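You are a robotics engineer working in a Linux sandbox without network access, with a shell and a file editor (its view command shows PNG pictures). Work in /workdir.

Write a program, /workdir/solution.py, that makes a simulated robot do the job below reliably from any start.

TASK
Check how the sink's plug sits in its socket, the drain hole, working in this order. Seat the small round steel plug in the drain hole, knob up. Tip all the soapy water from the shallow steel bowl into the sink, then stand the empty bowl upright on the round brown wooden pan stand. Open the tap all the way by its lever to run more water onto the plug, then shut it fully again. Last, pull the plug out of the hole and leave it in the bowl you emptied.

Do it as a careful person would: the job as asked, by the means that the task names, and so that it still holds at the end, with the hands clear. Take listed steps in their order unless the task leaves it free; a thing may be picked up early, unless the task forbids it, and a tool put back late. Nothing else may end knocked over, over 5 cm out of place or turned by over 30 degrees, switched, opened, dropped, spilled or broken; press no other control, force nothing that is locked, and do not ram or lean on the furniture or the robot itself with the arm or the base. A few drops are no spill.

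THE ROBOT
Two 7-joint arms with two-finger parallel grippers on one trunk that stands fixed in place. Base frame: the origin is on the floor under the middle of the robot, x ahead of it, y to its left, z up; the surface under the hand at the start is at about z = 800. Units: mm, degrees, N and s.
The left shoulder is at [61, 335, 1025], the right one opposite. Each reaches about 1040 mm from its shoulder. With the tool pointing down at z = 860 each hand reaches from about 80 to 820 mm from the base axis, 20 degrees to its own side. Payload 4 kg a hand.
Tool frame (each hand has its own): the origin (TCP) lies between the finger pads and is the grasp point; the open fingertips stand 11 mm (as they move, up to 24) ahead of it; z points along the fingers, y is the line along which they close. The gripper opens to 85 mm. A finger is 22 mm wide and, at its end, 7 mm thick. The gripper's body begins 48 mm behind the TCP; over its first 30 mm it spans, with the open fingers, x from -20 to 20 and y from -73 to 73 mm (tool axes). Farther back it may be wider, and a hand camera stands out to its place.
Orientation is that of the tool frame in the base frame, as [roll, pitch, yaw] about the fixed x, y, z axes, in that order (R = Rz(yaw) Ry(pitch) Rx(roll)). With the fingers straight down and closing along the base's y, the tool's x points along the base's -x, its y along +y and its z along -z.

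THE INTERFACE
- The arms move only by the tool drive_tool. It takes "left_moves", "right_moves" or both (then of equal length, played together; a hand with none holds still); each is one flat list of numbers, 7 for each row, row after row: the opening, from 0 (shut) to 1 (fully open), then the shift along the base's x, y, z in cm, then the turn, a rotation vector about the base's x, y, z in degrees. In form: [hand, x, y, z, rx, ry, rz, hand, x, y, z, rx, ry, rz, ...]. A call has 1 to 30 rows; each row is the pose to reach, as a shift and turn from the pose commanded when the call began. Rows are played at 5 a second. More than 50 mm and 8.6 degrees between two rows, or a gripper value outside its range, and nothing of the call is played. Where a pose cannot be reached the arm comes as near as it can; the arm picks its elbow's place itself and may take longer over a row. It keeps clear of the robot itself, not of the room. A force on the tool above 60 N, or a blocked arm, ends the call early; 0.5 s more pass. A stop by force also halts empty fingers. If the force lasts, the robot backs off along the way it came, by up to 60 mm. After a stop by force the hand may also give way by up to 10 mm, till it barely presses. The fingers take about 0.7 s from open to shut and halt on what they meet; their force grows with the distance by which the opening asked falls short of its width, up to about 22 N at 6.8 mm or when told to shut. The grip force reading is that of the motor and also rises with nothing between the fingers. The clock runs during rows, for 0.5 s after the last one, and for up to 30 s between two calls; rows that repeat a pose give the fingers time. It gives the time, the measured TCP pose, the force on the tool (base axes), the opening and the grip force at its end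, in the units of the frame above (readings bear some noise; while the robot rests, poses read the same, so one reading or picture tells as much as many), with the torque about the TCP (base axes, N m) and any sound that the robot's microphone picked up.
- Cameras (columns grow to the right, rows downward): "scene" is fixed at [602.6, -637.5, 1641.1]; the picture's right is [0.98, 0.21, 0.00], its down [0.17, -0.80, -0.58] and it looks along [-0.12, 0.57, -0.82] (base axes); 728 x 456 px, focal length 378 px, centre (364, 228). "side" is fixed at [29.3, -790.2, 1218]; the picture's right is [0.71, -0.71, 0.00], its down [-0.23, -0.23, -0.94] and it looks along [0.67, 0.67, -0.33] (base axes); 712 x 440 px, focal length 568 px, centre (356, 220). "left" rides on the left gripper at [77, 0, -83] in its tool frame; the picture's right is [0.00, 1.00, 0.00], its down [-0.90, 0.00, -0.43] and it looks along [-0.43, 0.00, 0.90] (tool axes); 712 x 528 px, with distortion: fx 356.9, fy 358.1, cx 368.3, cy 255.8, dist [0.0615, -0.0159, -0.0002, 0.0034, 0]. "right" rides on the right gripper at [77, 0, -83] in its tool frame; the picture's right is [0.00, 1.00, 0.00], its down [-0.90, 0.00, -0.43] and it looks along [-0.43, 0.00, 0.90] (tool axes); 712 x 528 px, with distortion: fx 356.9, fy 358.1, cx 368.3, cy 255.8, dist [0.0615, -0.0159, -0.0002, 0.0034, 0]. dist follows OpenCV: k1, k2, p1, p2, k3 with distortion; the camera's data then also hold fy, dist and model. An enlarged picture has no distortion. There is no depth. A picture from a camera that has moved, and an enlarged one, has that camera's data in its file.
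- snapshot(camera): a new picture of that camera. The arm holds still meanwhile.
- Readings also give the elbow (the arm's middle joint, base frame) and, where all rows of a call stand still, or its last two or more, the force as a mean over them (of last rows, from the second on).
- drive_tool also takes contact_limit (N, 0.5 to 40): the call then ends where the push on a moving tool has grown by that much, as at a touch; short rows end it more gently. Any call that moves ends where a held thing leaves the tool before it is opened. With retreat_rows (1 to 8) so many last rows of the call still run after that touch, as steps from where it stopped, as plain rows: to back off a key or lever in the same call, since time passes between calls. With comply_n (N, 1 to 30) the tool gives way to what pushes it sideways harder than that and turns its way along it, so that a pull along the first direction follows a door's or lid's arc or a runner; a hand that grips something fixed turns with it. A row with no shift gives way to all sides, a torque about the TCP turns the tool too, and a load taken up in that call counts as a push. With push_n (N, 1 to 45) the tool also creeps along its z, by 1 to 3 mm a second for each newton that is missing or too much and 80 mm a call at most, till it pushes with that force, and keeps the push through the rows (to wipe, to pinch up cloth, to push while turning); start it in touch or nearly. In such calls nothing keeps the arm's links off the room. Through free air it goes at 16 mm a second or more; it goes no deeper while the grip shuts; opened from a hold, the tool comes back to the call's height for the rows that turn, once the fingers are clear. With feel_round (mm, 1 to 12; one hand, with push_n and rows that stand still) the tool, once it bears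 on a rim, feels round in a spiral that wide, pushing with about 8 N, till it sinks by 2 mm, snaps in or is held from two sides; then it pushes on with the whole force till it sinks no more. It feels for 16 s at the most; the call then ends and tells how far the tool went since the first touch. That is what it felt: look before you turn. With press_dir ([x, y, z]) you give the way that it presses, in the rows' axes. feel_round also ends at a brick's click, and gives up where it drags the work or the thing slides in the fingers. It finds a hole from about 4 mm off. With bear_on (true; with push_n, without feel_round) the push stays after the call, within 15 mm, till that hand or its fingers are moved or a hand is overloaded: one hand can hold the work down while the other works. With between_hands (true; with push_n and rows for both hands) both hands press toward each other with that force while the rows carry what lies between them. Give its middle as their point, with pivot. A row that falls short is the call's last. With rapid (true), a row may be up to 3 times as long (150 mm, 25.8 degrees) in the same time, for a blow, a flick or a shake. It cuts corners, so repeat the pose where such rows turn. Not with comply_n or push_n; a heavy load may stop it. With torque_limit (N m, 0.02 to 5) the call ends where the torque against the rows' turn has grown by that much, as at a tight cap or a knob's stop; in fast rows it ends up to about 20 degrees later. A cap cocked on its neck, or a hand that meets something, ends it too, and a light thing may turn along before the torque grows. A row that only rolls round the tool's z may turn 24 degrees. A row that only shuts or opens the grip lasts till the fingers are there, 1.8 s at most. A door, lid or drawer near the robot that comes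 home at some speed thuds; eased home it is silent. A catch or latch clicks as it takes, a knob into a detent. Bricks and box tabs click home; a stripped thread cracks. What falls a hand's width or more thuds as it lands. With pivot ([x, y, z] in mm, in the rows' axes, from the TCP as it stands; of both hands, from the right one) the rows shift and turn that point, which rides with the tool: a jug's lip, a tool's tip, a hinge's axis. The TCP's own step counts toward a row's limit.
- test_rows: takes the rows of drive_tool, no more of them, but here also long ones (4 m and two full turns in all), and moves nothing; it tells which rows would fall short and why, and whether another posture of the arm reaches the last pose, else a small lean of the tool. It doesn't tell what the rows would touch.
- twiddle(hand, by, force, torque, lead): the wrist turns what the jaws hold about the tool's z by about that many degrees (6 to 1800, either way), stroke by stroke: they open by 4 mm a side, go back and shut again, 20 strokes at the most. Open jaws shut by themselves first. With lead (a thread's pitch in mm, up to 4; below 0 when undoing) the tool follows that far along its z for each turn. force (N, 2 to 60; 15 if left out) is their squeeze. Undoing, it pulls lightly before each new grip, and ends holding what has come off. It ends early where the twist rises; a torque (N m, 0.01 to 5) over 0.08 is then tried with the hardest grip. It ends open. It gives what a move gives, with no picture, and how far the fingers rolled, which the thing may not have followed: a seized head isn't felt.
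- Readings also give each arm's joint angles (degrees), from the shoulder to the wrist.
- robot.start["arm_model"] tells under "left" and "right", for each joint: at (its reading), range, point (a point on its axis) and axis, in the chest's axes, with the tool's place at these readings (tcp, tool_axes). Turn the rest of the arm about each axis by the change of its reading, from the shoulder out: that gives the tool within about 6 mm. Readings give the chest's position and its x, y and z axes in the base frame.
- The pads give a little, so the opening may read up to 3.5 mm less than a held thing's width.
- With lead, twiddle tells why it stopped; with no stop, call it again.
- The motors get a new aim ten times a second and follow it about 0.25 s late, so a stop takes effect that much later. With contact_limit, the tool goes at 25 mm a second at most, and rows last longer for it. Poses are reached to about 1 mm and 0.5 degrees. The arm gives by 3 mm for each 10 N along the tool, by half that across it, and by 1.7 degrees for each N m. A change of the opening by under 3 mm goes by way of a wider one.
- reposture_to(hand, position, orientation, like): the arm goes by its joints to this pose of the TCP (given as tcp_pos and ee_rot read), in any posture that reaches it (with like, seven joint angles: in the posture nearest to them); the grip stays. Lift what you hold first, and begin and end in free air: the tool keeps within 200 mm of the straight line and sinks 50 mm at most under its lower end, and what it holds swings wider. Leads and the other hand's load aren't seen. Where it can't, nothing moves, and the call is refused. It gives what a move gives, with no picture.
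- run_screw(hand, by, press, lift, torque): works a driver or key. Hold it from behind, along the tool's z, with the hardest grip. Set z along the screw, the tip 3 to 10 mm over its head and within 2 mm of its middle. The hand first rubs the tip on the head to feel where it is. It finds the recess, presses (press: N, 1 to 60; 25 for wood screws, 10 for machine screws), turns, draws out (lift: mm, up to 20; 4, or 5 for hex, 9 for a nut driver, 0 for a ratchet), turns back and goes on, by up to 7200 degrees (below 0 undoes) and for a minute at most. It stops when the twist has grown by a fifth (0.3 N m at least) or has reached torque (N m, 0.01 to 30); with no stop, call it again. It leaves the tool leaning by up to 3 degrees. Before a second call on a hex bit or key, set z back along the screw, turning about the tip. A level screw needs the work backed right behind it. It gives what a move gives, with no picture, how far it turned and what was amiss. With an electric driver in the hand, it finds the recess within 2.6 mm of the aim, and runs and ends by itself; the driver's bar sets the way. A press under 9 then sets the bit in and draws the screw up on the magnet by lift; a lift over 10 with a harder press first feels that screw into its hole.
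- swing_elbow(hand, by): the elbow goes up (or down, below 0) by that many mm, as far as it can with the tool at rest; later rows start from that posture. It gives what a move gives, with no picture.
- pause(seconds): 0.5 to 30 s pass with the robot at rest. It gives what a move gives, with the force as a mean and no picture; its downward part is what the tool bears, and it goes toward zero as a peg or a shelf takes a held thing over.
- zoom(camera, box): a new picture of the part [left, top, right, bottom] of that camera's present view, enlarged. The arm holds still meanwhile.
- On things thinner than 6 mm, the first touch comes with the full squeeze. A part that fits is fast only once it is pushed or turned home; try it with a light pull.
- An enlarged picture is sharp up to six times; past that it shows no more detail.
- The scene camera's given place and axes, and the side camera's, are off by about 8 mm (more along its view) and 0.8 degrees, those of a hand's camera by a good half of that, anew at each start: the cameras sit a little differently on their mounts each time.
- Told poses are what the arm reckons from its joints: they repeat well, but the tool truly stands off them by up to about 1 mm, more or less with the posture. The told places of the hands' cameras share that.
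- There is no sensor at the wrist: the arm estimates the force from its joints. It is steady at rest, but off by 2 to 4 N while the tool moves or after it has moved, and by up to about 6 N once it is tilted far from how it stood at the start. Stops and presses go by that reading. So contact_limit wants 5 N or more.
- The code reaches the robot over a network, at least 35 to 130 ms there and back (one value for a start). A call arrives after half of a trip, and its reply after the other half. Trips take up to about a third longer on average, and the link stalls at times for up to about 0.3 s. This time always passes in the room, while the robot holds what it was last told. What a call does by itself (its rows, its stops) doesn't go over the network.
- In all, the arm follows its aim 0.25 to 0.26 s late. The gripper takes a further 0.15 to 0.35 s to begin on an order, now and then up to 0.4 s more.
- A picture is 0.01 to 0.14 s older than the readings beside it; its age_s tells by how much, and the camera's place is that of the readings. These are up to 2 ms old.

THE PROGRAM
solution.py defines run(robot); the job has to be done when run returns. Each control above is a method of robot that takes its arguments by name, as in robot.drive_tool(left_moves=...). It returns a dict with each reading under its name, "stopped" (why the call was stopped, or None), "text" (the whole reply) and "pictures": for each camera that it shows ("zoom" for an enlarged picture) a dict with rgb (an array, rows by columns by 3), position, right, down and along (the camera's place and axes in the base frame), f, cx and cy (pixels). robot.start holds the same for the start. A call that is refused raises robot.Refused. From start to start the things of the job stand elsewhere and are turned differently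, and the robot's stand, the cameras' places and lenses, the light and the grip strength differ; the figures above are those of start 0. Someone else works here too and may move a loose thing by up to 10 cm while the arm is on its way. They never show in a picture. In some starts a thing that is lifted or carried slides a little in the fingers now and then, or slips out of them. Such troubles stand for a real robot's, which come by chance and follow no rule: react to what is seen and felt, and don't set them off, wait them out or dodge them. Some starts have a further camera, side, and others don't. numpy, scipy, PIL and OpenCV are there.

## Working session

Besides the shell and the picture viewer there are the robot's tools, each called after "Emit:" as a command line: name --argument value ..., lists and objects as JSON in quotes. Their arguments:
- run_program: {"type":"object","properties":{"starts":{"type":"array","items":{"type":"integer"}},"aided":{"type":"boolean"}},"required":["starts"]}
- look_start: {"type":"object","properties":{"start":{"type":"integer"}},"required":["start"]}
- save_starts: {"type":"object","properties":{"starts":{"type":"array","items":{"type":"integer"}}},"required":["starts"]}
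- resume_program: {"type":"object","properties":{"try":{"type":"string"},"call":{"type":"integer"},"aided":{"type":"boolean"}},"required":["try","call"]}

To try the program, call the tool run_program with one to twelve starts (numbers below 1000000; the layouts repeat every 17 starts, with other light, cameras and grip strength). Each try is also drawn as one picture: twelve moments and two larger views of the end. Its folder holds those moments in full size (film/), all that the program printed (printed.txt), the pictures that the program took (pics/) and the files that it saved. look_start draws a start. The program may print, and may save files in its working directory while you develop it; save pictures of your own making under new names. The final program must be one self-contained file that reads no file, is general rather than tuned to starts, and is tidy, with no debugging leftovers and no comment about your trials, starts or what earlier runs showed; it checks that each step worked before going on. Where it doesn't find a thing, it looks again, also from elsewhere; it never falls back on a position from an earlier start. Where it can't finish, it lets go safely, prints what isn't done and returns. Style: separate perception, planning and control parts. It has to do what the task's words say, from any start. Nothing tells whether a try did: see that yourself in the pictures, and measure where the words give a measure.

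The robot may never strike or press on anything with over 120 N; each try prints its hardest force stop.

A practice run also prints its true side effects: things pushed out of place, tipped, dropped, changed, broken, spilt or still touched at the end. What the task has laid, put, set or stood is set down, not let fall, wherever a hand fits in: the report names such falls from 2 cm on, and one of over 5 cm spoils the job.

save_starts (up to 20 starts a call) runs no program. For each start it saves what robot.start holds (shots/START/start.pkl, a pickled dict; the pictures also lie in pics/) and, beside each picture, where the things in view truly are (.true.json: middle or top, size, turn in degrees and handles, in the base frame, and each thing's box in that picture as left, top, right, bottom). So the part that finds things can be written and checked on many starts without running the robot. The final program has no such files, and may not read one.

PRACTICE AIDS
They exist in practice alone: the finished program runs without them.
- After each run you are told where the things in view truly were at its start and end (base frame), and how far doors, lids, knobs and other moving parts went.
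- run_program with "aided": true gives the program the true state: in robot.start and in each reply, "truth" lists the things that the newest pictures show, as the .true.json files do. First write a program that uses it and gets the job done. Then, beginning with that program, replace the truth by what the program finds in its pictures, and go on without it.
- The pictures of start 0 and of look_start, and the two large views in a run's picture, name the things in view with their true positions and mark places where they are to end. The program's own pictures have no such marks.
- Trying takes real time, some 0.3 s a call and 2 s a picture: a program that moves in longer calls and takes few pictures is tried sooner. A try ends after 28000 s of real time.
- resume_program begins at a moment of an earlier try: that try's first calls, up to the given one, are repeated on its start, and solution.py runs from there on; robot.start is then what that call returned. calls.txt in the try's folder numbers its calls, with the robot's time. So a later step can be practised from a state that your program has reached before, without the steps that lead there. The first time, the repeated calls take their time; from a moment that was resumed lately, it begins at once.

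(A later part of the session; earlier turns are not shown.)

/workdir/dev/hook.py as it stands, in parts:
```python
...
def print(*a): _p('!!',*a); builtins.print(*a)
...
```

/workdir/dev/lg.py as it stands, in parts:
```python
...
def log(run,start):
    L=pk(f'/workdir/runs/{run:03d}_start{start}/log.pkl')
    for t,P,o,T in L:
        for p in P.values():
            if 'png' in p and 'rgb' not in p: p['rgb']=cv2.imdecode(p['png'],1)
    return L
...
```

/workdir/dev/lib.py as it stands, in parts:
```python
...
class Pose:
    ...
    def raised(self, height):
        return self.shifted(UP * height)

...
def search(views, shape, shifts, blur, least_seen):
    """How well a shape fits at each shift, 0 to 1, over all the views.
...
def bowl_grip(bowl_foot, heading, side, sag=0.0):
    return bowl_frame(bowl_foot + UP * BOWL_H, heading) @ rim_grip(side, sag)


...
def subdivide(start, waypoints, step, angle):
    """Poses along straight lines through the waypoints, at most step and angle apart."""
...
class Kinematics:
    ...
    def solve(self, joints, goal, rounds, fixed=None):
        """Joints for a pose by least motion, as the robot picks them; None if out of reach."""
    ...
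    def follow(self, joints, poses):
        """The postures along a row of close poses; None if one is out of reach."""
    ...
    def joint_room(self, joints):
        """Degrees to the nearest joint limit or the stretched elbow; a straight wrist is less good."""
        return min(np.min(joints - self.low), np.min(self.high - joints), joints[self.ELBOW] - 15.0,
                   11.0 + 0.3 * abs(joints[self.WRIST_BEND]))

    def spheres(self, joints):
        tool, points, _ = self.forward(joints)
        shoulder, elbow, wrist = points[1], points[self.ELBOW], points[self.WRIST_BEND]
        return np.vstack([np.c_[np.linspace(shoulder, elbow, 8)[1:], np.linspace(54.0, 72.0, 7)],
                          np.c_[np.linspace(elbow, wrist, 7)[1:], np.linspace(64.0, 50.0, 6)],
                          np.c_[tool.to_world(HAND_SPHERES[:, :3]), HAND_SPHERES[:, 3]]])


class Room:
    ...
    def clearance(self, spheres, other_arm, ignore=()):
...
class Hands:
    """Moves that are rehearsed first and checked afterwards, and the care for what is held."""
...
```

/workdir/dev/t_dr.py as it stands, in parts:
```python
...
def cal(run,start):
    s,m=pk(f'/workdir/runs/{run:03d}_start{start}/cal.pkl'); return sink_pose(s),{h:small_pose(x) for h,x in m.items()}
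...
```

```bash
cd /workdir; sed -n 290,560p src/4_job.py; cat dev/hook.py dev/o.sh dev/mk.sh dev/lg.py dev/t_dr.py
```

```text
        headings, first = self.drain_headings(arm), 2 if in_basin(self.sink, plug) else 0
        self.take_plug(arm, plug, lambda way: [way[2], *plug_way(aim, headings[0], 1.0)[first:]])
        heading = self.hands.move_by_best(arm, headings, lambda h: plug_way(aim, h, 1.0)[first:], -1, speed=150.0)
        across = turn(z=heading)[:, 1]
        for tolerance in (SEATED, SEATED, 1.5 * SEATED, 2.0 * SEATED):
            far, near, above, grip = plug_way(aim, heading, 1.0)
            self.hands.move(arm, [grip.raised(LIFT_HEIGHT)], speed=50.0)
            self.hands.set_down(arm, grip)
            self.hands.move(arm, [above, near], speed=90.0)
            view = arm.look()
            plug, drain = plug_on_drain(view, self.sink), drain_middle(view, self.sink)
            if plug is None:
                raise Trouble("the plug is not on the drain")
            if flat_distance(plug, drain) < tolerance:
                self.hands.move(arm, [far])
                return self.hands.rest(arm)
            # The closing fingers centre the plug across, whatever the camera says.
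            aim = drain + across * np.dot(aim - plug, across)
            self.lift_plug(arm, plug, (heading, 1.0))
        raise Trouble("the plug does not come to sit in the middle of the drain")

    def keep_plug_seated(self):
        if drain_state(self.rest_view(self.arms["left"]), self.sink) == "open":
            self.seat_plug()

    def stow_plug(self):
        self.place_bowl()
        arm = self.hands.arm_for(self.bowl)
        plug = self.look_for("plug", self.spot_plug, islice(self.basin_views(arm), 1), self.rest_views(arm),
                             self.bowl_views(arm), self.basin_views(arm), self.counter_views(arm))
        legs = 3 if in_basin(self.sink, plug) else 1
        way = self.take_plug(arm, plug, lambda down: down[-2::-1][:legs])
        way_up = way[-2::-1][:legs]
        heading = self.hands.move_by_best(arm, headings_near(-10.0 * arm.side, 90.0),
                                          lambda h: way_up + way_into_bowl(way_up[-1], self.bowl, h), -1, speed=160.0)
        bowl = bowl_at(arm.look(), places_around(self.bowl, 130.0, 5.0))
        if bowl is not None:
            self.note_bowl(bowl)
        _, above, grip = way_into_bowl(arm.pose, self.bowl, heading)
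        self.hands.move(arm, [above, grip.raised(LIFT_HEIGHT)], speed=100.0)
        self.hands.set_down(arm, grip)
        self.hands.move(arm, [grip.raised(140.0)], speed=120.0)
        if plug_in_bowl(arm.look(), self.bowl) is None:
            raise Trouble("the plug is not in the bowl")

    def bowl_views(self, arm):
        self.hands.set_out(arm, headings_near(-10.0 * arm.side, 60.0), lambda h: [knob_grip(self.bowl, h).raised(140.0)])
        yield arm.look()

    # ---- the bowl ----

    def spot_bowl(self, view):
        return bowl_at(view, bowl_places(self.sink, self.stand))

    def note_bowl(self, bowl):
        self.bowl = bowl
        self.room.put("bowl", bowl, BOWL_R, BOWL_H, hollow=True)

    def find_bowl(self):
        right = self.arms["right"]
        self.note_bowl(self.look_for("bowl", self.spot_bowl, self.rest_views(right), self.basin_views(right),
                                     self.counter_views(right)))
        if in_basin(self.sink, self.bowl):
            self.bowl_is_empty = False
        elif self.bowl_home is None:
            self.bowl_home = self.bowl

    def find_stand(self):
        """Look for the stand, unless the bowl covers the place where it was seen."""
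        arm = self.hands.arm_for(self.bowl)
        if self.stand is not None and flat_distance(self.stand, self.bowl) < BOWL_R + STAND_R:
            self.check_stand(self.rest_view(arm))
        else:
            self.stand = self.look_for("stand", lambda view: stand_on_counter(view, self.sink),
                                       self.rest_views(arm), self.counter_views(arm))

    def check_stand(self, view):
        stand = stand_beside_bowl(view, self.sink, self.bowl)
        if stand is not None and flat_distance(stand, self.stand) > ON_STAND:
            self.stand = stand

    def take_bowl(self, arm, sag, onward):
        """Go to the bowl, following it if it is moved, and lift it by its wall.

        onward gives, from the heading of the grip, the poses that are to follow. Returns that heading.
        """
        def whole_way(heading):
            grip = bowl_grip(self.bowl, heading, arm.side)
            return [grip.raised(195.0), grip, grip.raised(LIFT_HEIGHT), *onward(heading)]

        arm.opening = RIM.opening
        for _ in range(4):
            first = -arm.side * (20.0 if self.bowl_is_empty else 75.0)
            heading = self.hands.set_out(arm, headings_near(first, 165.0), whole_way, ignore=("bowl",))
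            planned, high = self.bowl, arm.pose
            self.hands.move(arm, [bowl_grip(planned, heading, arm.side).raised(100.0)])
            seen = self.spot_bowl(arm.look())
            if seen is not None and length(seen - planned) < 15.0:
                self.note_bowl(seen)
                grip = bowl_grip(seen, heading, arm.side)
                self.hands.move(arm, [grip.raised(60.0)], speed=90.0, ignore=("bowl",))
                self.hands.take(arm, grip, RIM)
                self.room.remove("bowl")
                self.bowl_is_set = False
                self.hands.move(arm, [bowl_grip(seen, heading, arm.side, sag).raised(LIFT_HEIGHT)], 20.0, 6.0)
                return heading
            self.hands.move(arm, [high], ignore=("bowl",))
            seen = self.spot_bowl(arm.look()) if seen is None else seen
            if seen is None:
                break
            self.note_bowl(seen)
        raise Trouble("the bowl is no longer where it was")

    def put_bowl(self, arm, place, sag, headings):
        """Carry the held bowl low to a place, set it down and look at it. Returns the view."""
        def way_of(heading):
            grip = bowl_grip(place, heading, arm.side, sag)
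            above = grip.raised(CARRY_HEIGHT)
            return [arm.pose.raised(max(above.p[2] - arm.pose.p[2], 0.0)), above, grip]

        heading = self.hands.move_by_best(arm, headings, way_of, -1, speed=130.0, turn_rate=30.0)
        self.hands.set_down(arm, way_of(heading)[-1])
        self.note_bowl(place)
        self.hands.move(arm, [arm.pose.raised(160.0)], speed=100.0, ignore=("bowl",))
        view = arm.look()
        bowl = self.spot_bowl(view)
        if bowl is None:
            raise Trouble("the bowl does not stand where it was set")
        self.note_bowl(bowl)
        return view

    def fetch_bowl_from_basin(self):
        """Bring a bowl that fell into the basin back to its first place on the counter."""
        arm = self.hands.arm_for(self.bowl_home)

        def way_out(heading):
            return [bowl_grip(foot, heading, arm.side, FULL_SAG)
                    for foot in way_out_of_basin(self.sink, arm.side, self.bowl)]

        heading = self.take_bowl(arm, FULL_SAG, way_out)
        self.hands.move(arm, way_out(heading), speed=120.0)
        self.put_bowl(arm, self.bowl_home, FULL_SAG, headings_near(heading, 90.0))

    def pour(self, arm):
        """Lift the bowl and tip it out over the basin; it should come back lighter."""
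        def way_of(x):
            return pour_way(self.sink, arm.side, x, FULL_SAG)

        self.take_bowl(arm, FULL_SAG, lambda _: way_of(POUR_PLACES[0]))
        way = way_of(self.hands.move_by_best(arm, POUR_PLACES, way_of, 1, speed=100.0, turn_rate=20.0))
        full = arm.weigh()
        for _ in range(2):
            self.hands.move(arm, way[1:], turn_rate=27.0)
            arm.weigh(1.0)
            self.hands.move(arm, way[-2::-1])
            if full - arm.weigh() > WATER_WEIGHT:
                break
        self.bowl_is_empty = True

    def place_bowl(self):
        """See to it that the bowl is empty and stands on the stand."""
        for _ in range(4):
            self.find_bowl()
            if in_basin(self.sink, self.bowl) and self.bowl_home is not None:
                self.fetch_bowl_from_basin()
            self.find_stand()
            arm, place = self.hands.arm_for(self.bowl), bowl_place(self.sink, self.stand)
            if self.bowl_is_set and flat_distance(self.bowl, place) < ON_STAND:
                return
            if self.bowl_is_empty:
                self.take_bowl(arm, EMPTY_SAG, lambda _: [])
            else:
                self.keep_plug_seated()
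                self.pour(arm)
            self.check_stand(self.put_bowl(arm, place, EMPTY_SAG, headings_near(-20.0 * arm.side, 90.0)))
            self.bowl_is_set = True
        raise Trouble("the bowl does not come to stand on the middle of the stand")

    # ---- the tap ----

    def run_tap(self):
        arm, watcher = self.arms["right"], self.arms["left"]

        def way_of(heading):
            grip = lever_grip(self.sink, heading, self.lever_angle)
            return ([grip.shifted(-grip.R[:, 2] * back) for back in (130.0, 35.0, 0.0)]
                    + [lever_grip(self.sink, heading, angle) for angle in (20.0, 45.0, 20.0, 0.0)])

        if not self.tap_was_open:
            self.keep_plug_seated()
        arm.opening = ROD.opening
        heading = self.hands.set_out(arm, [35.0, 40.0, 30.0, 25.0, 20.0], way_of)
        _, near, grip, *_ = way_of(heading)
        self.hands.move(arm, [near], speed=110.0)
        self.hands.take(arm, grip, ROD)
        try:
            if not self.tap_was_open:
                self.tap_was_open = self.turn_lever(arm, heading, LEVER_TRAVEL)
            running = stream_fit(watcher.look(), self.sink)
        finally:
            is_shut = self.hands.held is ROD and self.turn_lever(arm, heading, 0.0)
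        self.hands.release(arm)
        self.hands.move(arm, [arm.pose.shifted(-arm.pose.R[:, 2] * 130.0)], speed=90.0)
        self.hands.rest(arm)
        if not self.tap_was_open:
            raise Trouble("the lever did not go all the way")
        if not is_shut or stream_fit(watcher.look(), self.sink) > max(0.6 * running, 0.3):
            raise Trouble("the tap is not shut")

    def turn_lever(self, arm, heading, goal):
        """Turn the held lever against its stop at this end. True if the stop was felt there."""
        sign = 1.0 if goal > 0.0 else -1.0
        shut = lever_grip(self.sink, heading, 0.0)

        def hand_angle():
            return -float((self.sink.R.T @ turn_between(shut.R, arm.pose.R))[1])

        def arc(end):
            return [lever_grip(self.sink, heading, angle) for angle in np.linspace(hand_angle(), end, 6)[1:]]

        try:
            self.hands.move(arm, arc(goal - 2.0 * sign), turn_rate=28.0)
            for _ in range(3):
                touched = arm.press(arc(goal + 12.0 * sign), LEVER_STOP)
                self.hands.check_hold(arm)
                if sign * (hand_angle() - goal) > 1.0:
                    return touched
            return False
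        finally:
            self.lever_angle = float(np.clip(hand_angle() - 3.0 * sign, 0.0, LEVER_TRAVEL))


def run(robot):
    job = Job(robot)
    steps = [("find the sink", job.survey),
             ("seat the plug in the drain", job.seat_plug),
             ("tip the bowl out and stand it on the pan stand", job.place_bowl),
             ("open the tap fully and shut it again", job.run_tap),
             ("pull the plug and leave it in the bowl", job.stow_plug),
             ("leave the bowl on the pan stand, the hands clear", job.place_bowl)]
    failures = 0
    while steps and failures < ATTEMPTS:
        name, step = steps[0]
        try:
            step()
        except Trouble as trouble:
            failures += 1
            print(f"Trouble in the step '{name}': {trouble}")
            try:
                job.hands.clear_away()
            except Trouble as further:
                print(f"While getting clear: {further}")
        else:
            steps, failures = steps[1:], 0
    print("Not done: " + "; ".join(name for name, _ in steps) if steps else "The job is done.")


# ---- practice hook ----
import pickle, builtins, inspect, time, traceback
_OUT=open('out.txt','w'); _LOG=[]; _T={}; _S={'link':None}
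np.set_printoptions(precision=1,suppress=True,linewidth=200)
def _p(*a): builtins.print(f"[{_S['link'].readings['clock'] if _S['link'] else 0:.0f}]",*a,file=_OUT,flush=True)
def print(*a): _p('!!',*a); builtins.print(*a)
_call=Link.call
def _who():
    return next((f.function for f in inspect.stack(0)[2:] if isinstance(f.frame.f_locals.get('self'),Job)),'')
def call(self,tool,**kw):
    _S['link']=self; o=_call(self,tool,**kw)
    for th in o.get('truth',[]): _T[th['name']]=th
    if tool=='snapshot': _LOG.append((_who(),o['pictures'],{k:v for k,v in self.readings.items() if k not in('pictures','arm_model','truth')},dict(_T)))
    elif o.get('stopped'):
        h='left' if 'left_moves' in kw or kw.get('hand')=='left' else 'right'
        _p('stop' if 'contact_limit' in kw else '!! STOP',_who(),o['stopped'][:130] if 'contact_limit' not in kw else '',o[h+'_tcp_pos'],o[h+'_wrist_force'],o[h+'_grip_width'])
    if 'leant' in o.get('text','') or 'short' in o.get('text',''): _p('!! TEXT',_who(),[l for l in o['text'].split('\n') if 'leant' in l or 'short' in l])
    return o
Link.call=call
def _wrap(name,key=None):
    f=globals()[name]
    def g(*a,**k):
        r=f(*a,**k); t=_T.get(key); e=''
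        if t and isinstance(r,np.ndarray):
            c=np.array(t['centre'][:2]+[t['foot_top_z'][0]]) if 'foot_top_z' in t and 'top' not in t else np.array(t['top']); e=f'err {r-c}'+(f' TILT {t["tilt"]}' if t.get('tilt',0)>3 else '')
        if name=='survey_sink' and r: e=[r[0].p,round(bearing(r[0].R[:,0]),2)]+[np.r_[m.p,turn_between(np.eye(3),m.R)] for m in r[1].values()]; _S['cal']=r; _p(name,*e); return r
        if r is not None or name not in('bottle_on_counter',): _p(name,r,e)
        return r
    globals()[name]=g
for n,k in (('survey_sink',None),('plug_on_counter','plug'),('plug_in_basin','plug'),('plug_in_bowl','plug'),('plug_on_drain','plug'),('drain_middle','kitchen sink plug hole'),('bowl_at','steel bowl of soapy water'),('stand_on_counter','wooden pan stand'),('stand_beside_bowl','wooden pan stand'),('bottle_on_counter','washing-up liquid'),('stream_fit',None),('drain_state',None)): _wrap(n,k)
def _m(cls,name):
    f=getattr(cls,name)
    def g(self,*a,**k):
        t=time.process_time(); r=f(self,*a,**k); (cls is Planner and name!='choose' and isinstance(r[0],Pose)) or _p(name,_who(),str(r).replace('np.float64','').replace('array',''),f'cpu {time.process_time()-t:.1f}' if cls is Planner else ''); return r
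    setattr(cls,name,g)
_m(Planner,'choose'); _m(Planner,'choose_with_posture'); _m(Arm,'weigh'); _m(Job,'turn_lever')
_run=run
def run(robot):
    for th in robot.start.get('truth',[]): _T[th['name']]=th
    _LOG.append(('start',robot.start['pictures'],{k:v for k,v in robot.start.items() if k!='pictures'},dict(_T)))
    try: _run(robot)
    except Exception: _p('!! CRASH',traceback.format_exc()); raise
    finally:
        pickle.dump([(t,{c:{k:v for k,v in p.items() if k!='rgb'}|{'png':cv2.imencode('.png',p['rgb'])[1]} for c,p in P.items()},o,T) for t,P,o,T in _LOG],open('log.pkl','wb'))
        if 'cal' in _S: pickle.dump((np.r_[_S['cal'][0].p,bearing(_S['cal'][0].R[:,0])],{h:np.r_[m.p,turn_between(np.eye(3),m.R)] for h,m in _S['cal'][1].items()}),open('cal.pkl','wb'))
# o.sh RUN [grep pattern]
for d in /workdir/runs/$(printf %03d $1)_start*; do echo "== $d"; if [ -n "$2" ]; then grep -E "$2" $d/out.txt | cut -c1-230; else cut -c1-230 $d/out.txt; fi; done
cd /workdir; cat src/0_head.py src/1_see.py src/2_plan.py src/3_control.py src/4_job.py > dev/lib.py
if [ "$1" = dev ]; then cat dev/lib.py dev/hook.py > solution.py; fi
if [ "$1" = final ]; then cp dev/lib.py solution.py; fi
import sys,pickle,numpy as np,cv2,glob
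sys.path.insert(0,'/workdir')
from common import *
def log(run,start):
    L=pk(f'/workdir/runs/{run:03d}_start{start}/log.pkl')
    for t,P,o,T in L:
        for p in P.values():
            if 'png' in p and 'rgb' not in p: p['rgb']=cv2.imdecode(p['png'],1)
    return L
from lib import *
np.set_printoptions(precision=1,suppress=True,linewidth=200)
def P_(o,h): return Pose(np.array(o[h+'_tcp_pos']),Rotation.from_euler('xyz',o[h+'_ee_rot'],degrees=True).as_matrix())
def V(e,cam=None,mount=None):
    t,P,o,T=e; cam=cam or list(P)[0]
    v=View(P[cam],mount or NO_SHIFT,P_(o,cam),o[cam+'_grip_width']) if cam in('left','right') else View(P[cam])
    v.rgb=P[cam]['rgb']; v.cam=cam; v.tag=t; v.T=T; v.o=o; return v
def draw(v,outs=(),mask=True,gain=1.0):
    im=np.clip(v.rgb*gain,0,255).astype(np.uint8).copy()
    if mask:
        cs,_=cv2.findContours(1-v.clear,cv2.RETR_LIST,cv2.CHAIN_APPROX_SIMPLE); cv2.drawContours(im,cs,-1,(0,0,255),1)
    for o in outs:
        for u in v.pixels(o.points): cv2.circle(im,(int(u[0]*16),int(u[1]*16)),16,(255,0,0),-1,cv2.LINE_AA,4)
    return im
RUNS=[(8,k) for k in (1,2,3,5,6,7,8,9)]+[(7,1),(7,4)]
from lg import *
def cal(run,start):
    s,m=pk(f'/workdir/runs/{run:03d}_start{start}/cal.pkl'); return sink_pose(s),{h:small_pose(x) for h,x in m.items()}
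def views(run,start):
    L=log(run,start); sink,M=cal(run,start)
    return sink,[V(e,None,M[list(e[1])[0]]) for e in L[1:]]
if __name__=='__main__':
    sink,vs=views(13,2); ims=[];lab=[]
    for k,v in enumerate(vs):
        d=length(v.camera.p-sink.p); u=v.pixels(sink.p)
        if d<420 and v.shows(u[None])[0]:
            r=int(70*357/d); x,y=u.astype(int); im=cv2.copyMakeBorder(v.rgb,200,200,200,200,0)[y+200-r:y+200+r,x+200-r:x+200+r]
            sc=search([v],[DRAIN_OUTLINE],places_around(sink.p,3,1),4.5,1.0).max()
            ims.append(cv2.resize(im,(240,240))); lab.append(f'{k} {d:.0f} {sc:.2f}')
    sheet(ims,5,'../view/a.png',1,lab)
```

```bash
cd /workdir; cut -c1-200 runs/020_start17/out.txt | head -60; for s in 23 33; do echo == $s; cut -c1-200 runs/020_start$s/out.txt | head -24; done
```

```text
[23] choose_with_posture survey ((-53.0), ([  6.4,  19.8,   0. , 121.5, -82.8,  31.2, 118.4])) cpu 0.0
[45] choose_with_posture survey ((53.0), ([  4.9,  19.7,   0. , 121.6, -82. ,  32.1, 118.8])) cpu 0.0
[65] survey_sink [622.6  -0.8 630.5] -0.26 [-3.5  1.2  3.5 -0.2 -0.4  0.7] [ 0.9 -2.3 -8.  -0.1 -0.2 -0.1]
[66] plug_on_counter [603.6 315.9 800.5] err [-1.4 -1.1  0.5]
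[66] choose_with_posture take_plug (((-7.071882424486997), 1.0), ([ 25.9,  -1.2,  30. , 120. , -13.7,  26.3,  21.7])) cpu 4.0
[77] drain_state open 
[77] plug_on_drain None 
[77] plug_in_basin [608.9  11.9 630.5] err [   3.9 -305.1 -169.5]
[80] choose_with_posture take_plug (((-35.562258514448004), 1.0), ([  25.9,   28.8,    0. ,  120.4, -130.3,    7.4,  138.3])) cpu 3.9
[96] drain_state open 
[96] plug_on_drain None 
[96] plug_in_basin None 
[96] plug_on_counter None 
[99] drain_state open 
[99] plug_on_drain None 
[99] plug_in_basin None 
[99] plug_on_counter None 
[99] !! Trouble in the step 'seat the plug in the drain': the plug is no longer where it was
[99] choose  4 cpu 0.0
[113] plug_on_counter [603.6 316.1 800.5] err [-1.4 -0.9  0.5]
[113] choose_with_posture take_plug (((-7.044749424053432), 1.0), ([ 25.9,  -1.2,  30. , 120. , -13.7,  26.3,  21.7])) cpu 4.0
[123] drain_state open 
[123] plug_on_drain None 
[123] plug_in_basin None 
[123] plug_on_counter [604.2 316.9 800.5] err [-0.8 -0.1  0.5]
[131] !! Trouble in the step 'seat the plug in the drain': the fingers missed the plug
[131] choose  0 cpu 0.0
[138] plug_on_counter [659.9 366.6 800.5] err [-1.1 -1.4  0.5]
[138] choose_with_posture take_plug (((-2.0314430176748037), 1.0), ([ -8.2,   7.3,   0. , 110.9, -13.4,  26.8,  20.4])) cpu 4.1
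[149] plug_on_counter [660.8 367.8 800.5] err [-0.2 -0.2  0.5]
[156] choose seat_plug -35.902499369081056 cpu 0.1
[166] stop seat_plug  [618.3, 3.0, 668.8] [1.2, -2.0, -0.2] 20.8
[170] drain_state covered 
[170] plug_on_drain [623.3  -1.1 630.5] err [-0.7 -0.1  0.5]
[170] drain_middle [622.9  -0.2 630.5] err [-0.1 -0.2  0.5]
[178] bowl_at [ 479.3 -389.4  800.5] err [-0.7  0.6  0.5]
[178] stand_on_counter [ 736.7 -367.8  800.5] err [-2.3 -0.8  0.5]
[178] drain_state covered 
[178] choose_with_posture take_bowl ((75.0), ([-34.2,   6.3,   0. , 111.2, -33.1,  69.4, 125.2])) cpu 2.1
[193] bowl_at [ 478.5 -389.3  800.5] err [-1.5  0.7  0.5]
[204] choose pour -20.0 cpu 0.1
[209] weigh pour 2.9 
[218] weigh pour 0.6 
[225] weigh pour -2.8 
[225] choose put_bowl 20.0 cpu 0.0
[233] stop put_bowl  [709.3, -297.2, 850.5] [-0.1, -0.1, 2.8] 5.6
[238] bowl_at [ 733.1 -365.   813.5] err [-1.9  1.   0.5]
[238] stand_beside_bowl None 
[242] bowl_at [ 731.2 -365.9  813.5] err [-3.8  0.1  0.5]
[242] stand_beside_bowl None 
[242] drain_state covered 
[242] choose_with_posture run_tap (35.0, ([-13.4,  36.1, -30. ,  92.4, -50.7,  11.7,  75.5])) cpu 0.1
[262] stop turn_lever  [766.6, -68.7, 916.0] [2.5, -2.8, 3.4] 12.0
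[262] turn_lever run_tap True 
[262] stream_fit 0.5834621835848595 
[268] stop turn_lever  [824.2, -67.5, 942.1] [-2.5, -1.3, 2.1] 11.2
[268] turn_lever run_tap True 
[279] stream_fit -0.10237399890859979 
[279] bowl_at [ 731.3 -366.   813.5] err [-3.7 -0.   0.5]
[279] stand_beside_bowl None 
== 23
[24] choose_with_posture survey ((-53.0), ([  4.9,  24.9,   0. , 112.4, -75.8,  32.9, 111.5])) cpu 0.0
[43] choose_with_posture survey ((53.0), ([  4.9,  24.9,   0. , 112.4, -75.8,  32.9, 111.5])) cpu 0.0
[60] survey_sink [673.2   0.5 631. ] -0.08 [ 0.4 -1.   7.1  0.1 -0.2  0.3] [ 3.5  2.4 10.6 -0.5 -0.1  0.1]
[60] bottle_on_counter [772.5 374.  801. ] err [ 14.5 -16.    1. ]
[60] plug_on_counter [458.8 311.  801. ] err [0.8 1.  1. ]
[60] choose_with_posture take_plug (((36.561875290092935), 1.0), ([  45. ,   -2.8,    0. ,  121.5,   41. ,   62.4, -101.6])) cpu 5.5
[77] plug_on_counter [457.6 309.4 801. ] err [-0.4 -0.6  1. ]
[84] !! Trouble in the step 'seat the plug in the drain': the fingers missed the plug
[84] choose  0 cpu 0.0
[97] bottle_on_counter [773.1 375.3 801. ] err [ 15.1 -14.7   1. ]
[97] plug_on_counter [410.9 377.7 801. ] err [ 0.9 -0.3  1. ]
[97] choose_with_posture take_plug (((61.999301836661544), 1.0), ([  40.7,    2.6,    0. ,  116.1,   36.6,   74. , -117.1])) cpu 5.6
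[115] plug_on_counter [409.6 377.3 801. ] err [-0.4 -0.7  1. ]
[122] choose seat_plug -23.685191389596554 cpu 0.1
[135] stop seat_plug  [667.2, 2.8, 669.0] [-0.6, 0.6, 2.8] 20.8
[138] drain_state covered 
[138] plug_on_drain [672.2   0.6 631. ] err [-0.8  0.6  1. ]
[138] drain_middle [672.7  -0.2 631. ] err [-0.3 -0.2  1. ]
[149] bowl_at [ 449.  -391.6  801. ] err [-1.   0.4  1. ]
[149] stand_on_counter [ 806.8 -372.5  801. ] err [-1.2  0.5  1. ]
[149] bottle_on_counter [773.1 375.3 801. ] err [ 15.1 -14.7   1. ]
[149] drain_state covered 
[149] choose_with_posture take_bowl ((75.0), ([-37.8,   3.2,   0. , 114.7, -32.5,  70.9, 128.2])) cpu 1.8
[164] bowl_at [ 448.6 -391.7  801. ] err [-1.4  0.3  1. ]
== 33
[24] choose_with_posture survey ((-53.0), ([  5.6,  20.1,   0. , 120.9, -81.9,  31.7, 118.1])) cpu 0.0
[46] choose_with_posture survey ((53.0), ([  5.6,  20.2,   0. , 120.8, -81.9,  31.7, 118.1])) cpu 0.0
[66] survey_sink [625.    0.3 631.8] -0.21 [-2.9  3.4 -5.2  0.1  0.   0.3] [ 0.2 -2.7 -2.5 -0.1 -0.1  0.3]
[66] bottle_on_counter [734.2 377.3 801.8] err [ 16.2 -12.7   1.8]
[66] plug_on_counter [394.3 357.4 801.8] err [2.3 0.4 1.8]
[66] choose_with_posture take_plug (((73.79022289017507), 1.0), ([  42.1,    9.6,    0. ,  107.8,   32.3,   81.7, -126.2])) cpu 5.5
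[86] plug_on_counter [392.7 356.6 801.8] err [ 0.7 -0.4  1.8]
[94] !! Trouble in the step 'seat the plug in the drain': the fingers missed the plug
[94] choose  0 cpu 0.0
[106] bottle_on_counter [734.3 377.9 801.8] err [ 16.3 -12.1   1.8]
[106] plug_on_counter [346.5 316.8 801.8] err [2.5 0.8 1.8]
[106] choose_with_posture take_plug (((81.29632321922172), 1.0), ([  48.9,   12.8,    0. ,  103.6,   26.7,   88.8, -136.9])) cpu 4.8
[125] plug_on_counter [344.7 315.5 801.8] err [ 0.7 -0.5  1.8]
[133] choose seat_plug -35.70576174604159 cpu 0.2
[146] stop seat_plug  [620.6, 3.9, 670.0] [-0.2, 0.4, 0.1] 20.8
[150] drain_state covered 
[150] plug_on_drain [625.8   0.8 631.8] err [-0.2  0.8  1.8]
[150] drain_middle [623.   -0.3 631.8] err [-0.  -0.3  1.8]
[161] stop seat_plug  [617.6, 2.8, 669.7] [-0.1, -0.4, 3.3] 20.8
[165] drain_state covered 
[165] plug_on_drain [622.8  -0.9 631.8] err [-0.2  0.1  1.8]
[165] drain_middle [623.   -0.4 631.8] err [-0.  -0.4  1.8]
[178] bowl_at [ 411.6 -402.   801.8] err [0.6 2.  1.8]
[178] stand_on_counter [ 745.5 -353.7  801.8] err [-1.5  0.3  1.8]
```

```bash
cd /workdir; for s in 20 25 30; do echo == $s; grep -B8 -A8 "missed" runs/020_start$s/out.txt | cut -c1-200; done
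```

```text
== 20
[212] bowl_at [ 700.  -410.2  814.8] err [-3.   1.8  1.8]
[212] stand_beside_bowl None 
[212] choose_with_posture basin_views ((31.66330225523633), ([ 23.3,  37.7,   0. , 100.1, -37.1,   8.1,  43.6])) cpu 0.5
[218] drain_state covered 
[218] plug_on_drain [721.6   1.2 631.8] err [-2.4  2.2  1.8]
[218] choose_with_posture take_plug (((31.751779627477013), 1.0), ([ 42.9,  40.1,  30. , 101. , -79.1,  22.9,  76.9])) cpu 2.9
[227] drain_state covered 
[227] plug_on_drain [722.3   1.9 631.8] err [-1.7  2.9  1.8]
[234] !! Trouble in the step 'pull the plug and leave it in the bowl': the fingers missed the plug
[234] choose  0 cpu 0.0
[236] choose  0 cpu 0.0
[247] bowl_at [ 700.3 -410.8  814.8] err [-2.7  1.2  1.8]
[247] stand_beside_bowl None 
[247] choose_with_posture basin_views ((31.66330225523633), ([ 23.3,  37.7,   0. , 100.1, -37.1,   8.1,  43.6])) cpu 0.6
[254] drain_state open 
[254] plug_on_drain None 
[254] plug_in_basin [632.9 -10.2 631.8] err [ 2.9 -1.2  1.8]
== 25
[211] bowl_at [ 666.7 -345.1  813.9] err [-0.3  0.9  0.9]
[211] stand_beside_bowl None 
[211] choose_with_posture basin_views ((33.59372403411006), ([ 24.8,  33.9,   0. , 108.8, -72.6,   5.4,  79.6])) cpu 0.6
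[219] drain_state covered 
[219] plug_on_drain [670.7   1.3 630.9] err [-3.3  1.3  0.9]
[219] choose_with_posture take_plug (((33.73918749279344), 1.0), ([ 45.6,  36. ,  30. , 110. , -90.4,  21.5,  90.6])) cpu 3.6
[228] drain_state covered 
[228] plug_on_drain [674.   -0.2 630.9] err [-0.  -0.2  0.9]
[235] !! Trouble in the step 'pull the plug and leave it in the bowl': the fingers missed the plug
[235] choose  0 cpu 0.0
[237] choose  0 cpu 0.0
[239] choose  2 cpu 0.0
[248] bowl_at [ 666.7 -345.1  813.9] err [-0.3  0.9  0.9]
[248] stand_beside_bowl None 
[248] choose_with_posture basin_views ((33.59372403411006), ([ 24.8,  33.9,   0. , 108.8, -72.6,   5.4,  79.6])) cpu 0.6
[255] drain_state open 
[255] plug_on_drain None 
== 30
[211] bowl_at [ 728.6 -391.1  814.6] err [-2.4  2.9  1.6]
[211] stand_beside_bowl None 
[211] choose_with_posture basin_views ((35.369326077602935), ([  26.7,   30. ,    0. ,  117.1, -119.3,    5.8,  126.5])) cpu 0.6
[223] drain_state covered 
[223] plug_on_drain [619.8   2.9 631.6] err [-4.2  2.9  1.6]
[223] choose_with_posture take_plug (((35.75192900390827), 1.0), ([  48.7,   32.1,   30. ,  118.2, -101.4,   20.5,  103.5])) cpu 3.5
[232] drain_state covered 
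[232] plug_on_drain [623.4   1.6 631.6] err [-0.6  1.6  1.6]
[240] !! Trouble in the step 'pull the plug and leave it in the bowl': the fingers missed the plug
[240] choose  0 cpu 0.0
[242] choose  0 cpu 0.0
[245] choose  2 cpu 0.0
[255] bowl_at [ 728.7 -390.8  814.6] err [-2.3  3.2  1.6]
[255] stand_beside_bowl None 
[255] choose_with_posture basin_views ((35.369326077602935), ([  26.7,   30. ,    0. ,  117.1, -119.3,    5.8,  126.5])) cpu 0.5
[268] drain_state open 
[268] plug_on_drain None 
```

```bash
cd /workdir; for s in 32 33; do echo == $s; sed -n '/bowl_at/,/run_tap/p' runs/020_start$s/out.txt | cut -c1-170 | head -70; done
```

```text
== 32
[109] bowl_at [ 437.9 -352.1  801.6] err [-0.1  0.9  1.6]
[109] stand_on_counter [ 681.3 -379.7  801.6] err [-0.7  1.3  1.6]
[109] bottle_on_counter [839.2 428.7 801.6] err [ 9.2 -5.3  1.6]
[109] drain_state covered 
[109] choose_with_posture take_bowl ((75.0), ([-32.6,  -1.2,   0. , 118.9, -33.5,  68.4, 124.1])) cpu 1.9
[124] bowl_at [ 436.4 -353.1  801.6] err [-1.6 -0.1  1.6]
[132] !! Trouble in the step 'tip the bowl out and stand it on the pan stand': the way ahead is not clear
[133] choose  2 cpu 0.0
[147] bowl_at [ 435.2 -350.7  801.6] err [0.2 2.3 1.6]
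[147] stand_on_counter [ 681.2 -380.1  801.6] err [-0.8  0.9  1.6]
[147] bottle_on_counter [839.2 428.7 801.6] err [ 9.2 -5.3  1.6]
[147] drain_state covered 
[147] choose_with_posture take_bowl ((90.0), ([-34.3,   5.1,   0. , 112.4, -29.7,  76.5, 137.1])) cpu 1.9
[163] bowl_at [ 433.5 -353.1  801.6] err [-1.5 -0.1  1.6]
[172] choose pour -40.0 cpu 0.1
[178] weigh pour 4.6 
[188] weigh pour 1.0 
[195] weigh pour 0.8 
[195] choose put_bowl 20.0 cpu 0.0
[202] stop put_bowl  [652.3, -308.9, 855.1] [1.3, 0.8, -0.9] 6.0
[207] bowl_at [ 681.7 -376.7  814.6] err [-1.3  2.3  1.6]
[207] stand_beside_bowl None 
[211] bowl_at [ 681.7 -377.   814.6] err [-1.3  2.   1.6]
[211] stand_beside_bowl None 
[211] bottle_on_counter [839.2 428.7 801.6] err [ 9.2 -5.3  1.6]
[211] drain_state covered 
[211] choose_with_posture run_tap (35.0, ([-11.7,  41.9, -30. ,  81. , -29.4,  15.5,  55.8])) cpu 0.1
[244] bowl_at [ 681.7 -377.   814.6] err [-1.3  2.   1.6]
[244] stand_beside_bowl None 
[244] choose_with_posture basin_views ((33.48353302741089), ([ 24.8,  33.8,   0. , 108.7, -70.9,   5.4,  77.9])) cpu 0.5
[251] drain_state covered 
[251] plug_on_drain [669.6   0.3 631.6] err [-4.4  0.3  1.6]
[251] choose_with_posture take_plug (((33.643370400475675), 1.0), ([ 45.7,  35.8,  30. , 110.2, -90.4,  21.3,  90.6])) cpu 3.2
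[260] drain_state covered 
[260] plug_on_drain [673.1  -0.1 631.6] err [-0.9 -0.1  1.6]
[268] choose stow_plug 10.0 cpu 0.3
[274] bowl_at [ 681.2 -378.   814.6] err [-1.8  1.   1.6]
[279] stop stow_plug  [676.0, -379.3, 857.2] [0.6, 0.5, 2.9] 20.4
[282] plug_in_bowl [ 684.4 -377.1  818.6] err [2.4 0.9 1.6]
[288] bowl_at [ 682.  -377.   814.6] err [-2.   2.   1.6]
[288] stand_beside_bowl None 
[288] !! The job is done.
== 33
[178] bowl_at [ 411.6 -402.   801.8] err [0.6 2.  1.8]
[178] stand_on_counter [ 745.5 -353.7  801.8] err [-1.5  0.3  1.8]
[178] bottle_on_counter [734.3 377.9 801.8] err [ 16.3 -12.1   1.8]
[178] drain_state covered 
[178] choose_with_posture take_bowl ((75.0), ([-44.1,   0.2,   0. , 117.5, -31.1,  73.9, 133.2])) cpu 1.8
[194] bowl_at [ 410.  -403.8  801.8] err [-1.   0.2  1.8]
[202] !! Trouble in the step 'tip the bowl out and stand it on the pan stand': the way ahead is not clear
[203] choose  0 cpu 0.0
[218] bowl_at [ 409.7 -401.7  801.8] err [0.7 1.3 1.8]
[218] stand_on_counter [ 745.7 -353.6  801.8] err [-1.3  0.4  1.8]
[218] bottle_on_counter [734.3 377.9 801.8] err [ 16.3 -12.1   1.8]
[218] drain_state covered 
[218] choose_with_posture take_bowl ((75.0), ([-44.4,   0. ,   0. , 117.8, -31. ,  74. , 133.4])) cpu 1.6
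[234] bowl_at [ 408.1 -403.1  801.8] err [-0.9 -0.1  1.8]
[242] !! Trouble in the step 'tip the bowl out and stand it on the pan stand': the way ahead is not clear
[244] choose  0 cpu 0.0
[258] bowl_at [ 408.6 -401.1  801.8] err [0.6 1.9 1.8]
[258] stand_on_counter [ 745.8 -353.9  801.8] err [-1.2  0.1  1.8]
[258] bottle_on_counter [734.3 377.9 801.8] err [ 16.3 -12.1   1.8]
[258] drain_state covered 
[258] choose_with_posture take_bowl ((75.0), ([-44.4,  -0.1,   0. , 117.9, -31. ,  74. , 133.4])) cpu 1.8
[274] bowl_at [ 406.7 -402.1  801.8] err [-1.3  0.9  1.8]
[282] !! Trouble in the step 'tip the bowl out and stand it on the pan stand': the way ahead is not clear
[283] choose  0 cpu 0.0
[298] bowl_at [ 406.6 -400.3  801.8] err [0.6 1.7 1.8]
[298] stand_on_counter [ 745.5 -353.5  801.8] err [-1.5  0.5  1.8]
[298] bottle_on_counter [734.3 377.9 801.8] err [ 16.3 -12.1   1.8]
[298] drain_state covered 
[298] choose_with_posture take_bowl ((75.0), ([-44.6,  -0.4,   0. , 118.2, -30.9,  74.1, 133.6])) cpu 2.1
[314] bowl_at [ 405.  -401.7  801.8] err [-1.   0.3  1.8]
[323] !! Trouble in the step 'tip the bowl out and stand it on the pan stand': the way ahead is not clear
[324] choose  0 cpu 0.0
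[339] bowl_at [ 405.  -399.6  801.8] err [1.  2.4 1.8]
[339] stand_on_counter [ 745.5 -353.4  801.8] err [-1.5  0.6  1.8]
[339] bottle_on_counter [734.3 377.9 801.8] err [ 16.3 -12.1   1.8]
[339] drain_state covered 
[339] choose_with_posture take_bowl ((75.0), ([-44.7,  -0.6,   0. , 118.4, -30.9,  74.2, 133.7])) cpu 2.2
[355] bowl_at [ 403.3 -401.2  801.8] err [-0.7  0.8  1.8]
[364] !! Trouble in the step 'tip the bowl out and stand it on the pan stand': the way ahead is not clear
[365] choose  0 cpu 0.0
[380] bowl_at [ 403.9 -398.5  801.8] err [0.9 1.5 1.8]
[380] stand_on_counter [ 745.6 -353.6  801.8] err [-1.4  0.4  1.8]
[380] bottle_on_counter [734.9 376.6 801.8] err [ 16.9 -13.4   1.8]
[380] drain_state covered 
[380] choose_with_posture take_bowl ((75.0), ([-44.7,  -0.8,   0. , 118.6, -30.9,  74.2, 133.7])) cpu 2.1
[396] bowl_at [ 402.  -400.1  801.8] err [-1.  -0.1  1.8]
[406] choose pour -20.0 cpu 0.1
[413] weigh pour 6.6 
[422] weigh pour 0.4 
[430] weigh pour 2.0 
[430] choose put_bowl 20.0 cpu 0.0
[437] stop put_bowl  [718.1, -283.0, 851.9] [1.5, 0.7, 0.4] 6.0
[442] bowl_at [ 742.5 -351.3  814.8] err [-1.5  1.7  1.8]
[442] stand_beside_bowl None 
[447] bowl_at [ 740.7 -353.2  814.8] err [-3.3 -0.2  1.8]
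[447] stand_beside_bowl None 
[447] bottle_on_counter [734.9 376.5 801.8] err [ 16.9 -13.5   1.8]
[447] drain_state covered 
[447] choose_with_posture run_tap (35.0, ([-13.2,  36.3, -30. ,  91.7, -48.6,  11.9,  73.4])) cpu 0.1
[485] bowl_at [ 741.2 -352.6  814.8] err [-2.8  0.4  1.8]
[485] stand_beside_bowl None 
[485] choose_with_posture basin_views ((35.24770172552121), ([  26.7,   30.2,    0. ,  116.8, -118.2,    5.7,  125.2])) cpu 0.6
[497] drain_state covered 
[497] plug_on_drain [619.7   0.1 631.8] err [-3.3  1.1  1.8]
[497] choose_with_posture take_plug (((35.47377173507917), 1.0), ([  48.5,   32. ,   30. ,  118.4, -101.8,   20.5,  103.8])) cpu 3.5
[506] drain_state covered 
[506] plug_on_drain [624.6  -1.7 631.8] err [ 1.6 -0.7  1.8]
[513] choose stow_plug 10.0 cpu 0.3
[520] bowl_at [ 742.6 -352.2  814.8] err [-1.4  0.8  1.8]
[525] stop stow_plug  [736.6, -353.2, 859.9] [0.8, -1.3, 0.2] 20.4
```

```bash
cd /workdir; grep -n "" runs/020_start33/calls.txt | sed -n '60,80p' | cut -c1-200; cat > dev/t_cl.py <<'E'
from t_dr import *
L=log(20,33); sink,M=cal(20,33)
start=L[0][2]
class R: pass
r=R(); r.start=dict(start)
e=[e for e in L if e[0]=='take_bowl'][0]
H=Hands(r); H.room.sink=sink
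H.arms['right'].link.readings.update(e[2])
arm=H.arms['right']
bowl=np.array([410,-403.8,801.8])
ways=[bowl_grip(bowl,75,-1).raised(60),bowl_grip(bowl,75,-1),bowl_grip(bowl,75,-1,5).raised(16)]
P=subdivide(arm.pose,ways,10,2)
Q=arm.model.follow(arm.joints,P)
oth=H.arms['left']; ob=oth.model.spheres(oth.joints)
for p,q in zip(P,Q):
    s=arm.model.spheres(q)
    c=[H.room.clearance(s[k:k+1],ob) for k in range(len(s))]
    print(p.p,q,round(min(c),1),np.argmin(c),s[np.argmin(c)],arm.model.joint_room(q))
E
cd dev; python t_cl.py
```

```text
60:60 125.4 s drive_tool
61:61 125.6 s snapshot
62:62 128.1 s drive_tool
63:63 130.3 s drive_tool
64:64 131.8 s drive_tool
65:65 133.4 s drive_tool
66:66 138.2 s drive_tool
67:67 142.6 s drive_tool
68:68 143.8 s drive_tool
69:69 146.0 s drive_tool
70:70 147.5 s drive_tool
71:71 149.9 s drive_tool
72:72 150.1 s snapshot
73:73 152.2 s drive_tool
74:74 154.5 s drive_tool
75:75 155.9 s drive_tool
76:76 157.6 s drive_tool
77:77 158.8 s drive_tool
78:78 160.9 s drive_tool
79:79 162.2 s drive_tool
80:80 164.6 s drive_toolTraceback (most recent call last):
  File "/workdir/dev/t_cl.py", line 15, in <module>
    for p,q in zip(P,Q):
               ~~~^^^^^
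TypeError: 'NoneType' object is not iterable
```

```bash
cd /workdir/dev; cat >> t_cl.py <<'E'
E
python - <<'E'
import re
s=open('t_cl.py').read()
s=s.replace("Q=arm.model.follow(arm.joints,P)","Q=[];q=arm.joints;print(q,arm.model.low,arm.model.high)\nfor p in P:\n    q=arm.model.solve(q,p,6)\n    if q is None: print('fail',p.p);break\n    Q.append(q)")
open('t_cl.py','w').write(s)
E
python t_cl.py
```

```text
[-22.1  10.   25.2 129.2 -39.3  59.8 150.3] [-175. -126. -175.    2. -175. -117. -175.] [175. 126. 175. 145. 175. 117. 175.]
fail [ 336.1 -386.1  838.8]
[ 337.4 -384.8  928.4] [-22.6  11.4  25.1 130.3 -40.7  58.4 152.7] 108.1 18 [ 262.1 -524.3 1193.8   58. ] 14.70922867264332
[ 336.9 -385.2  918.5] [-23.2  12.9  25.  131.3 -42.1  57.1 155.1] 98.4 26 [ 312.3 -377.7  913.2   13. ] 13.748030545258729
[ 336.5 -385.6  908.7] [-23.8  14.4  24.8 132.2 -43.7  55.8 157.6] 88.5 26 [ 311.8 -378.1  903.4   13. ] 12.831580931774539
[ 336.1 -386.1  898.8] [-24.4  16.   24.5 133.  -45.3  54.5 160.2] 78.6 26 [ 311.4 -378.5  893.5   13. ] 11.96222802250739
[ 336.1 -386.1  888.8] [-25.   17.6  24.1 133.8 -47.1  53.2 162.8] 68.6 26 [ 311.4 -378.5  883.4   13. ] 11.177414975348455
[ 336.1 -386.1  878.8] [-25.6  19.3  23.7 134.6 -49.   52.  165.4] 58.6 26 [ 311.4 -378.5  873.4   13. ] 9.648472276538541
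[ 336.1 -386.1  868.8] [-26.3  21.1  23.2 135.2 -50.9  50.7 168. ] 48.6 26 [ 311.4 -378.5  863.4   13. ] 6.994936926775125
[ 336.1 -386.1  858.8] [-26.9  22.9  22.6 135.9 -53.   49.5 170.7] 38.6 26 [ 311.4 -378.5  853.4   13. ] 4.2844586087292384
[ 336.1 -386.1  848.8] [-27.6  24.7  21.9 136.4 -55.1  48.4 173.5] 28.6 26 [ 311.4 -378.5  843.4   13. ] 1.5206921876268211
```

```bash
cd /workdir; ls runs/020_start33; cd dev; cat > t_dev.py <<'E'
from t_dr import *
import re
for s in (17,20,23,24,25,27,30,31,32,33):
    L=log(20,s)
    txt=open(f'/workdir/runs/020_start{s}/out.txt').read()
    m=re.search(r'choose_with_posture take_bowl \(\((.*?)\), \(\[(.*?)\]',txt)
    e=[e for e in L if e[0]=='take_bowl'][0]
    print(s,m.group(1),np.array([float(x) for x in m.group(2).split(',')]),np.array(e[2]['right_joint angles']),np.array(e[2]['right_elbow']))
E
python t_dev.py
```

```text
cal.pkl
calls.txt
film
film.png
log.pkl
out.txt
pics
printed.txt
solution.py
17 75.0 [-34.2   6.3   0.  111.2 -33.1  69.4 125.2] [-33.5  15.    1.1 121.7 -39.6  54.3 138.1] [ 148.  -394.9 1431. ]
20 75.0 [-37.1   8.6   0.  108.2 -32.5  71.4 127.1] [-38.6  17.   -2.  118.2 -37.   56.  138. ] [ 153.  -411.2 1427. ]
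23 75.0 [-37.8   3.2   0.  114.7 -32.5  70.9 128.2] [-31.1  12.2   7.8 125.8 -40.1  55.6 142.8] [ 134.  -381.1 1436.2]
24 75.0 [-28.7   3.9   0.  113.9 -34.1  66.5 121. ] [-29.   12.7  -0.4 124.9 -41.7  50.4 135.4] [ 138.  -379.9 1435.1]
25 75.0 [-41.2   3.6   0.  114.2 -31.8  72.5 130.9] [-40.1  12.7   1.3 124.8 -37.   56.5 143.3] [ 127.  -393.9 1435.2]
27 75.0 [-36.4   5.5   0.  112.  -32.7  70.5 127. ] [-35.3  14.1   1.4 122.7 -39.1  54.8 140.2] [ 141.  -393.9 1432.9]
30 75.0 [-31.1   2.6   0.  115.  -33.7  67.8 122.8] [-31.1  12.    0.3 125.7 -40.9  52.1 137.2] [ 132.  -380.  1435.9]
31 75.0 [-31.4   2.5   0.  115.5 -33.7  67.7 123.2] [-32.5  12.   -1.2 126.1 -40.7  51.5 137.1] [ 131.  -381.9 1435.9]
32 75.0 [-32.6  -1.2   0.  118.9 -33.5  68.4 124.1] [-22.5   8.4  11.6 130.8 -42.5  52.9 141.2] [ 116.1 -358.8 1441.2]
33 75.0 [-44.1   0.2   0.  117.5 -31.1  73.9 133.2] [-22.1  10.   25.2 129.2 -39.3  59.8 150.3] [ 127.7 -363.8 1439.1]
```

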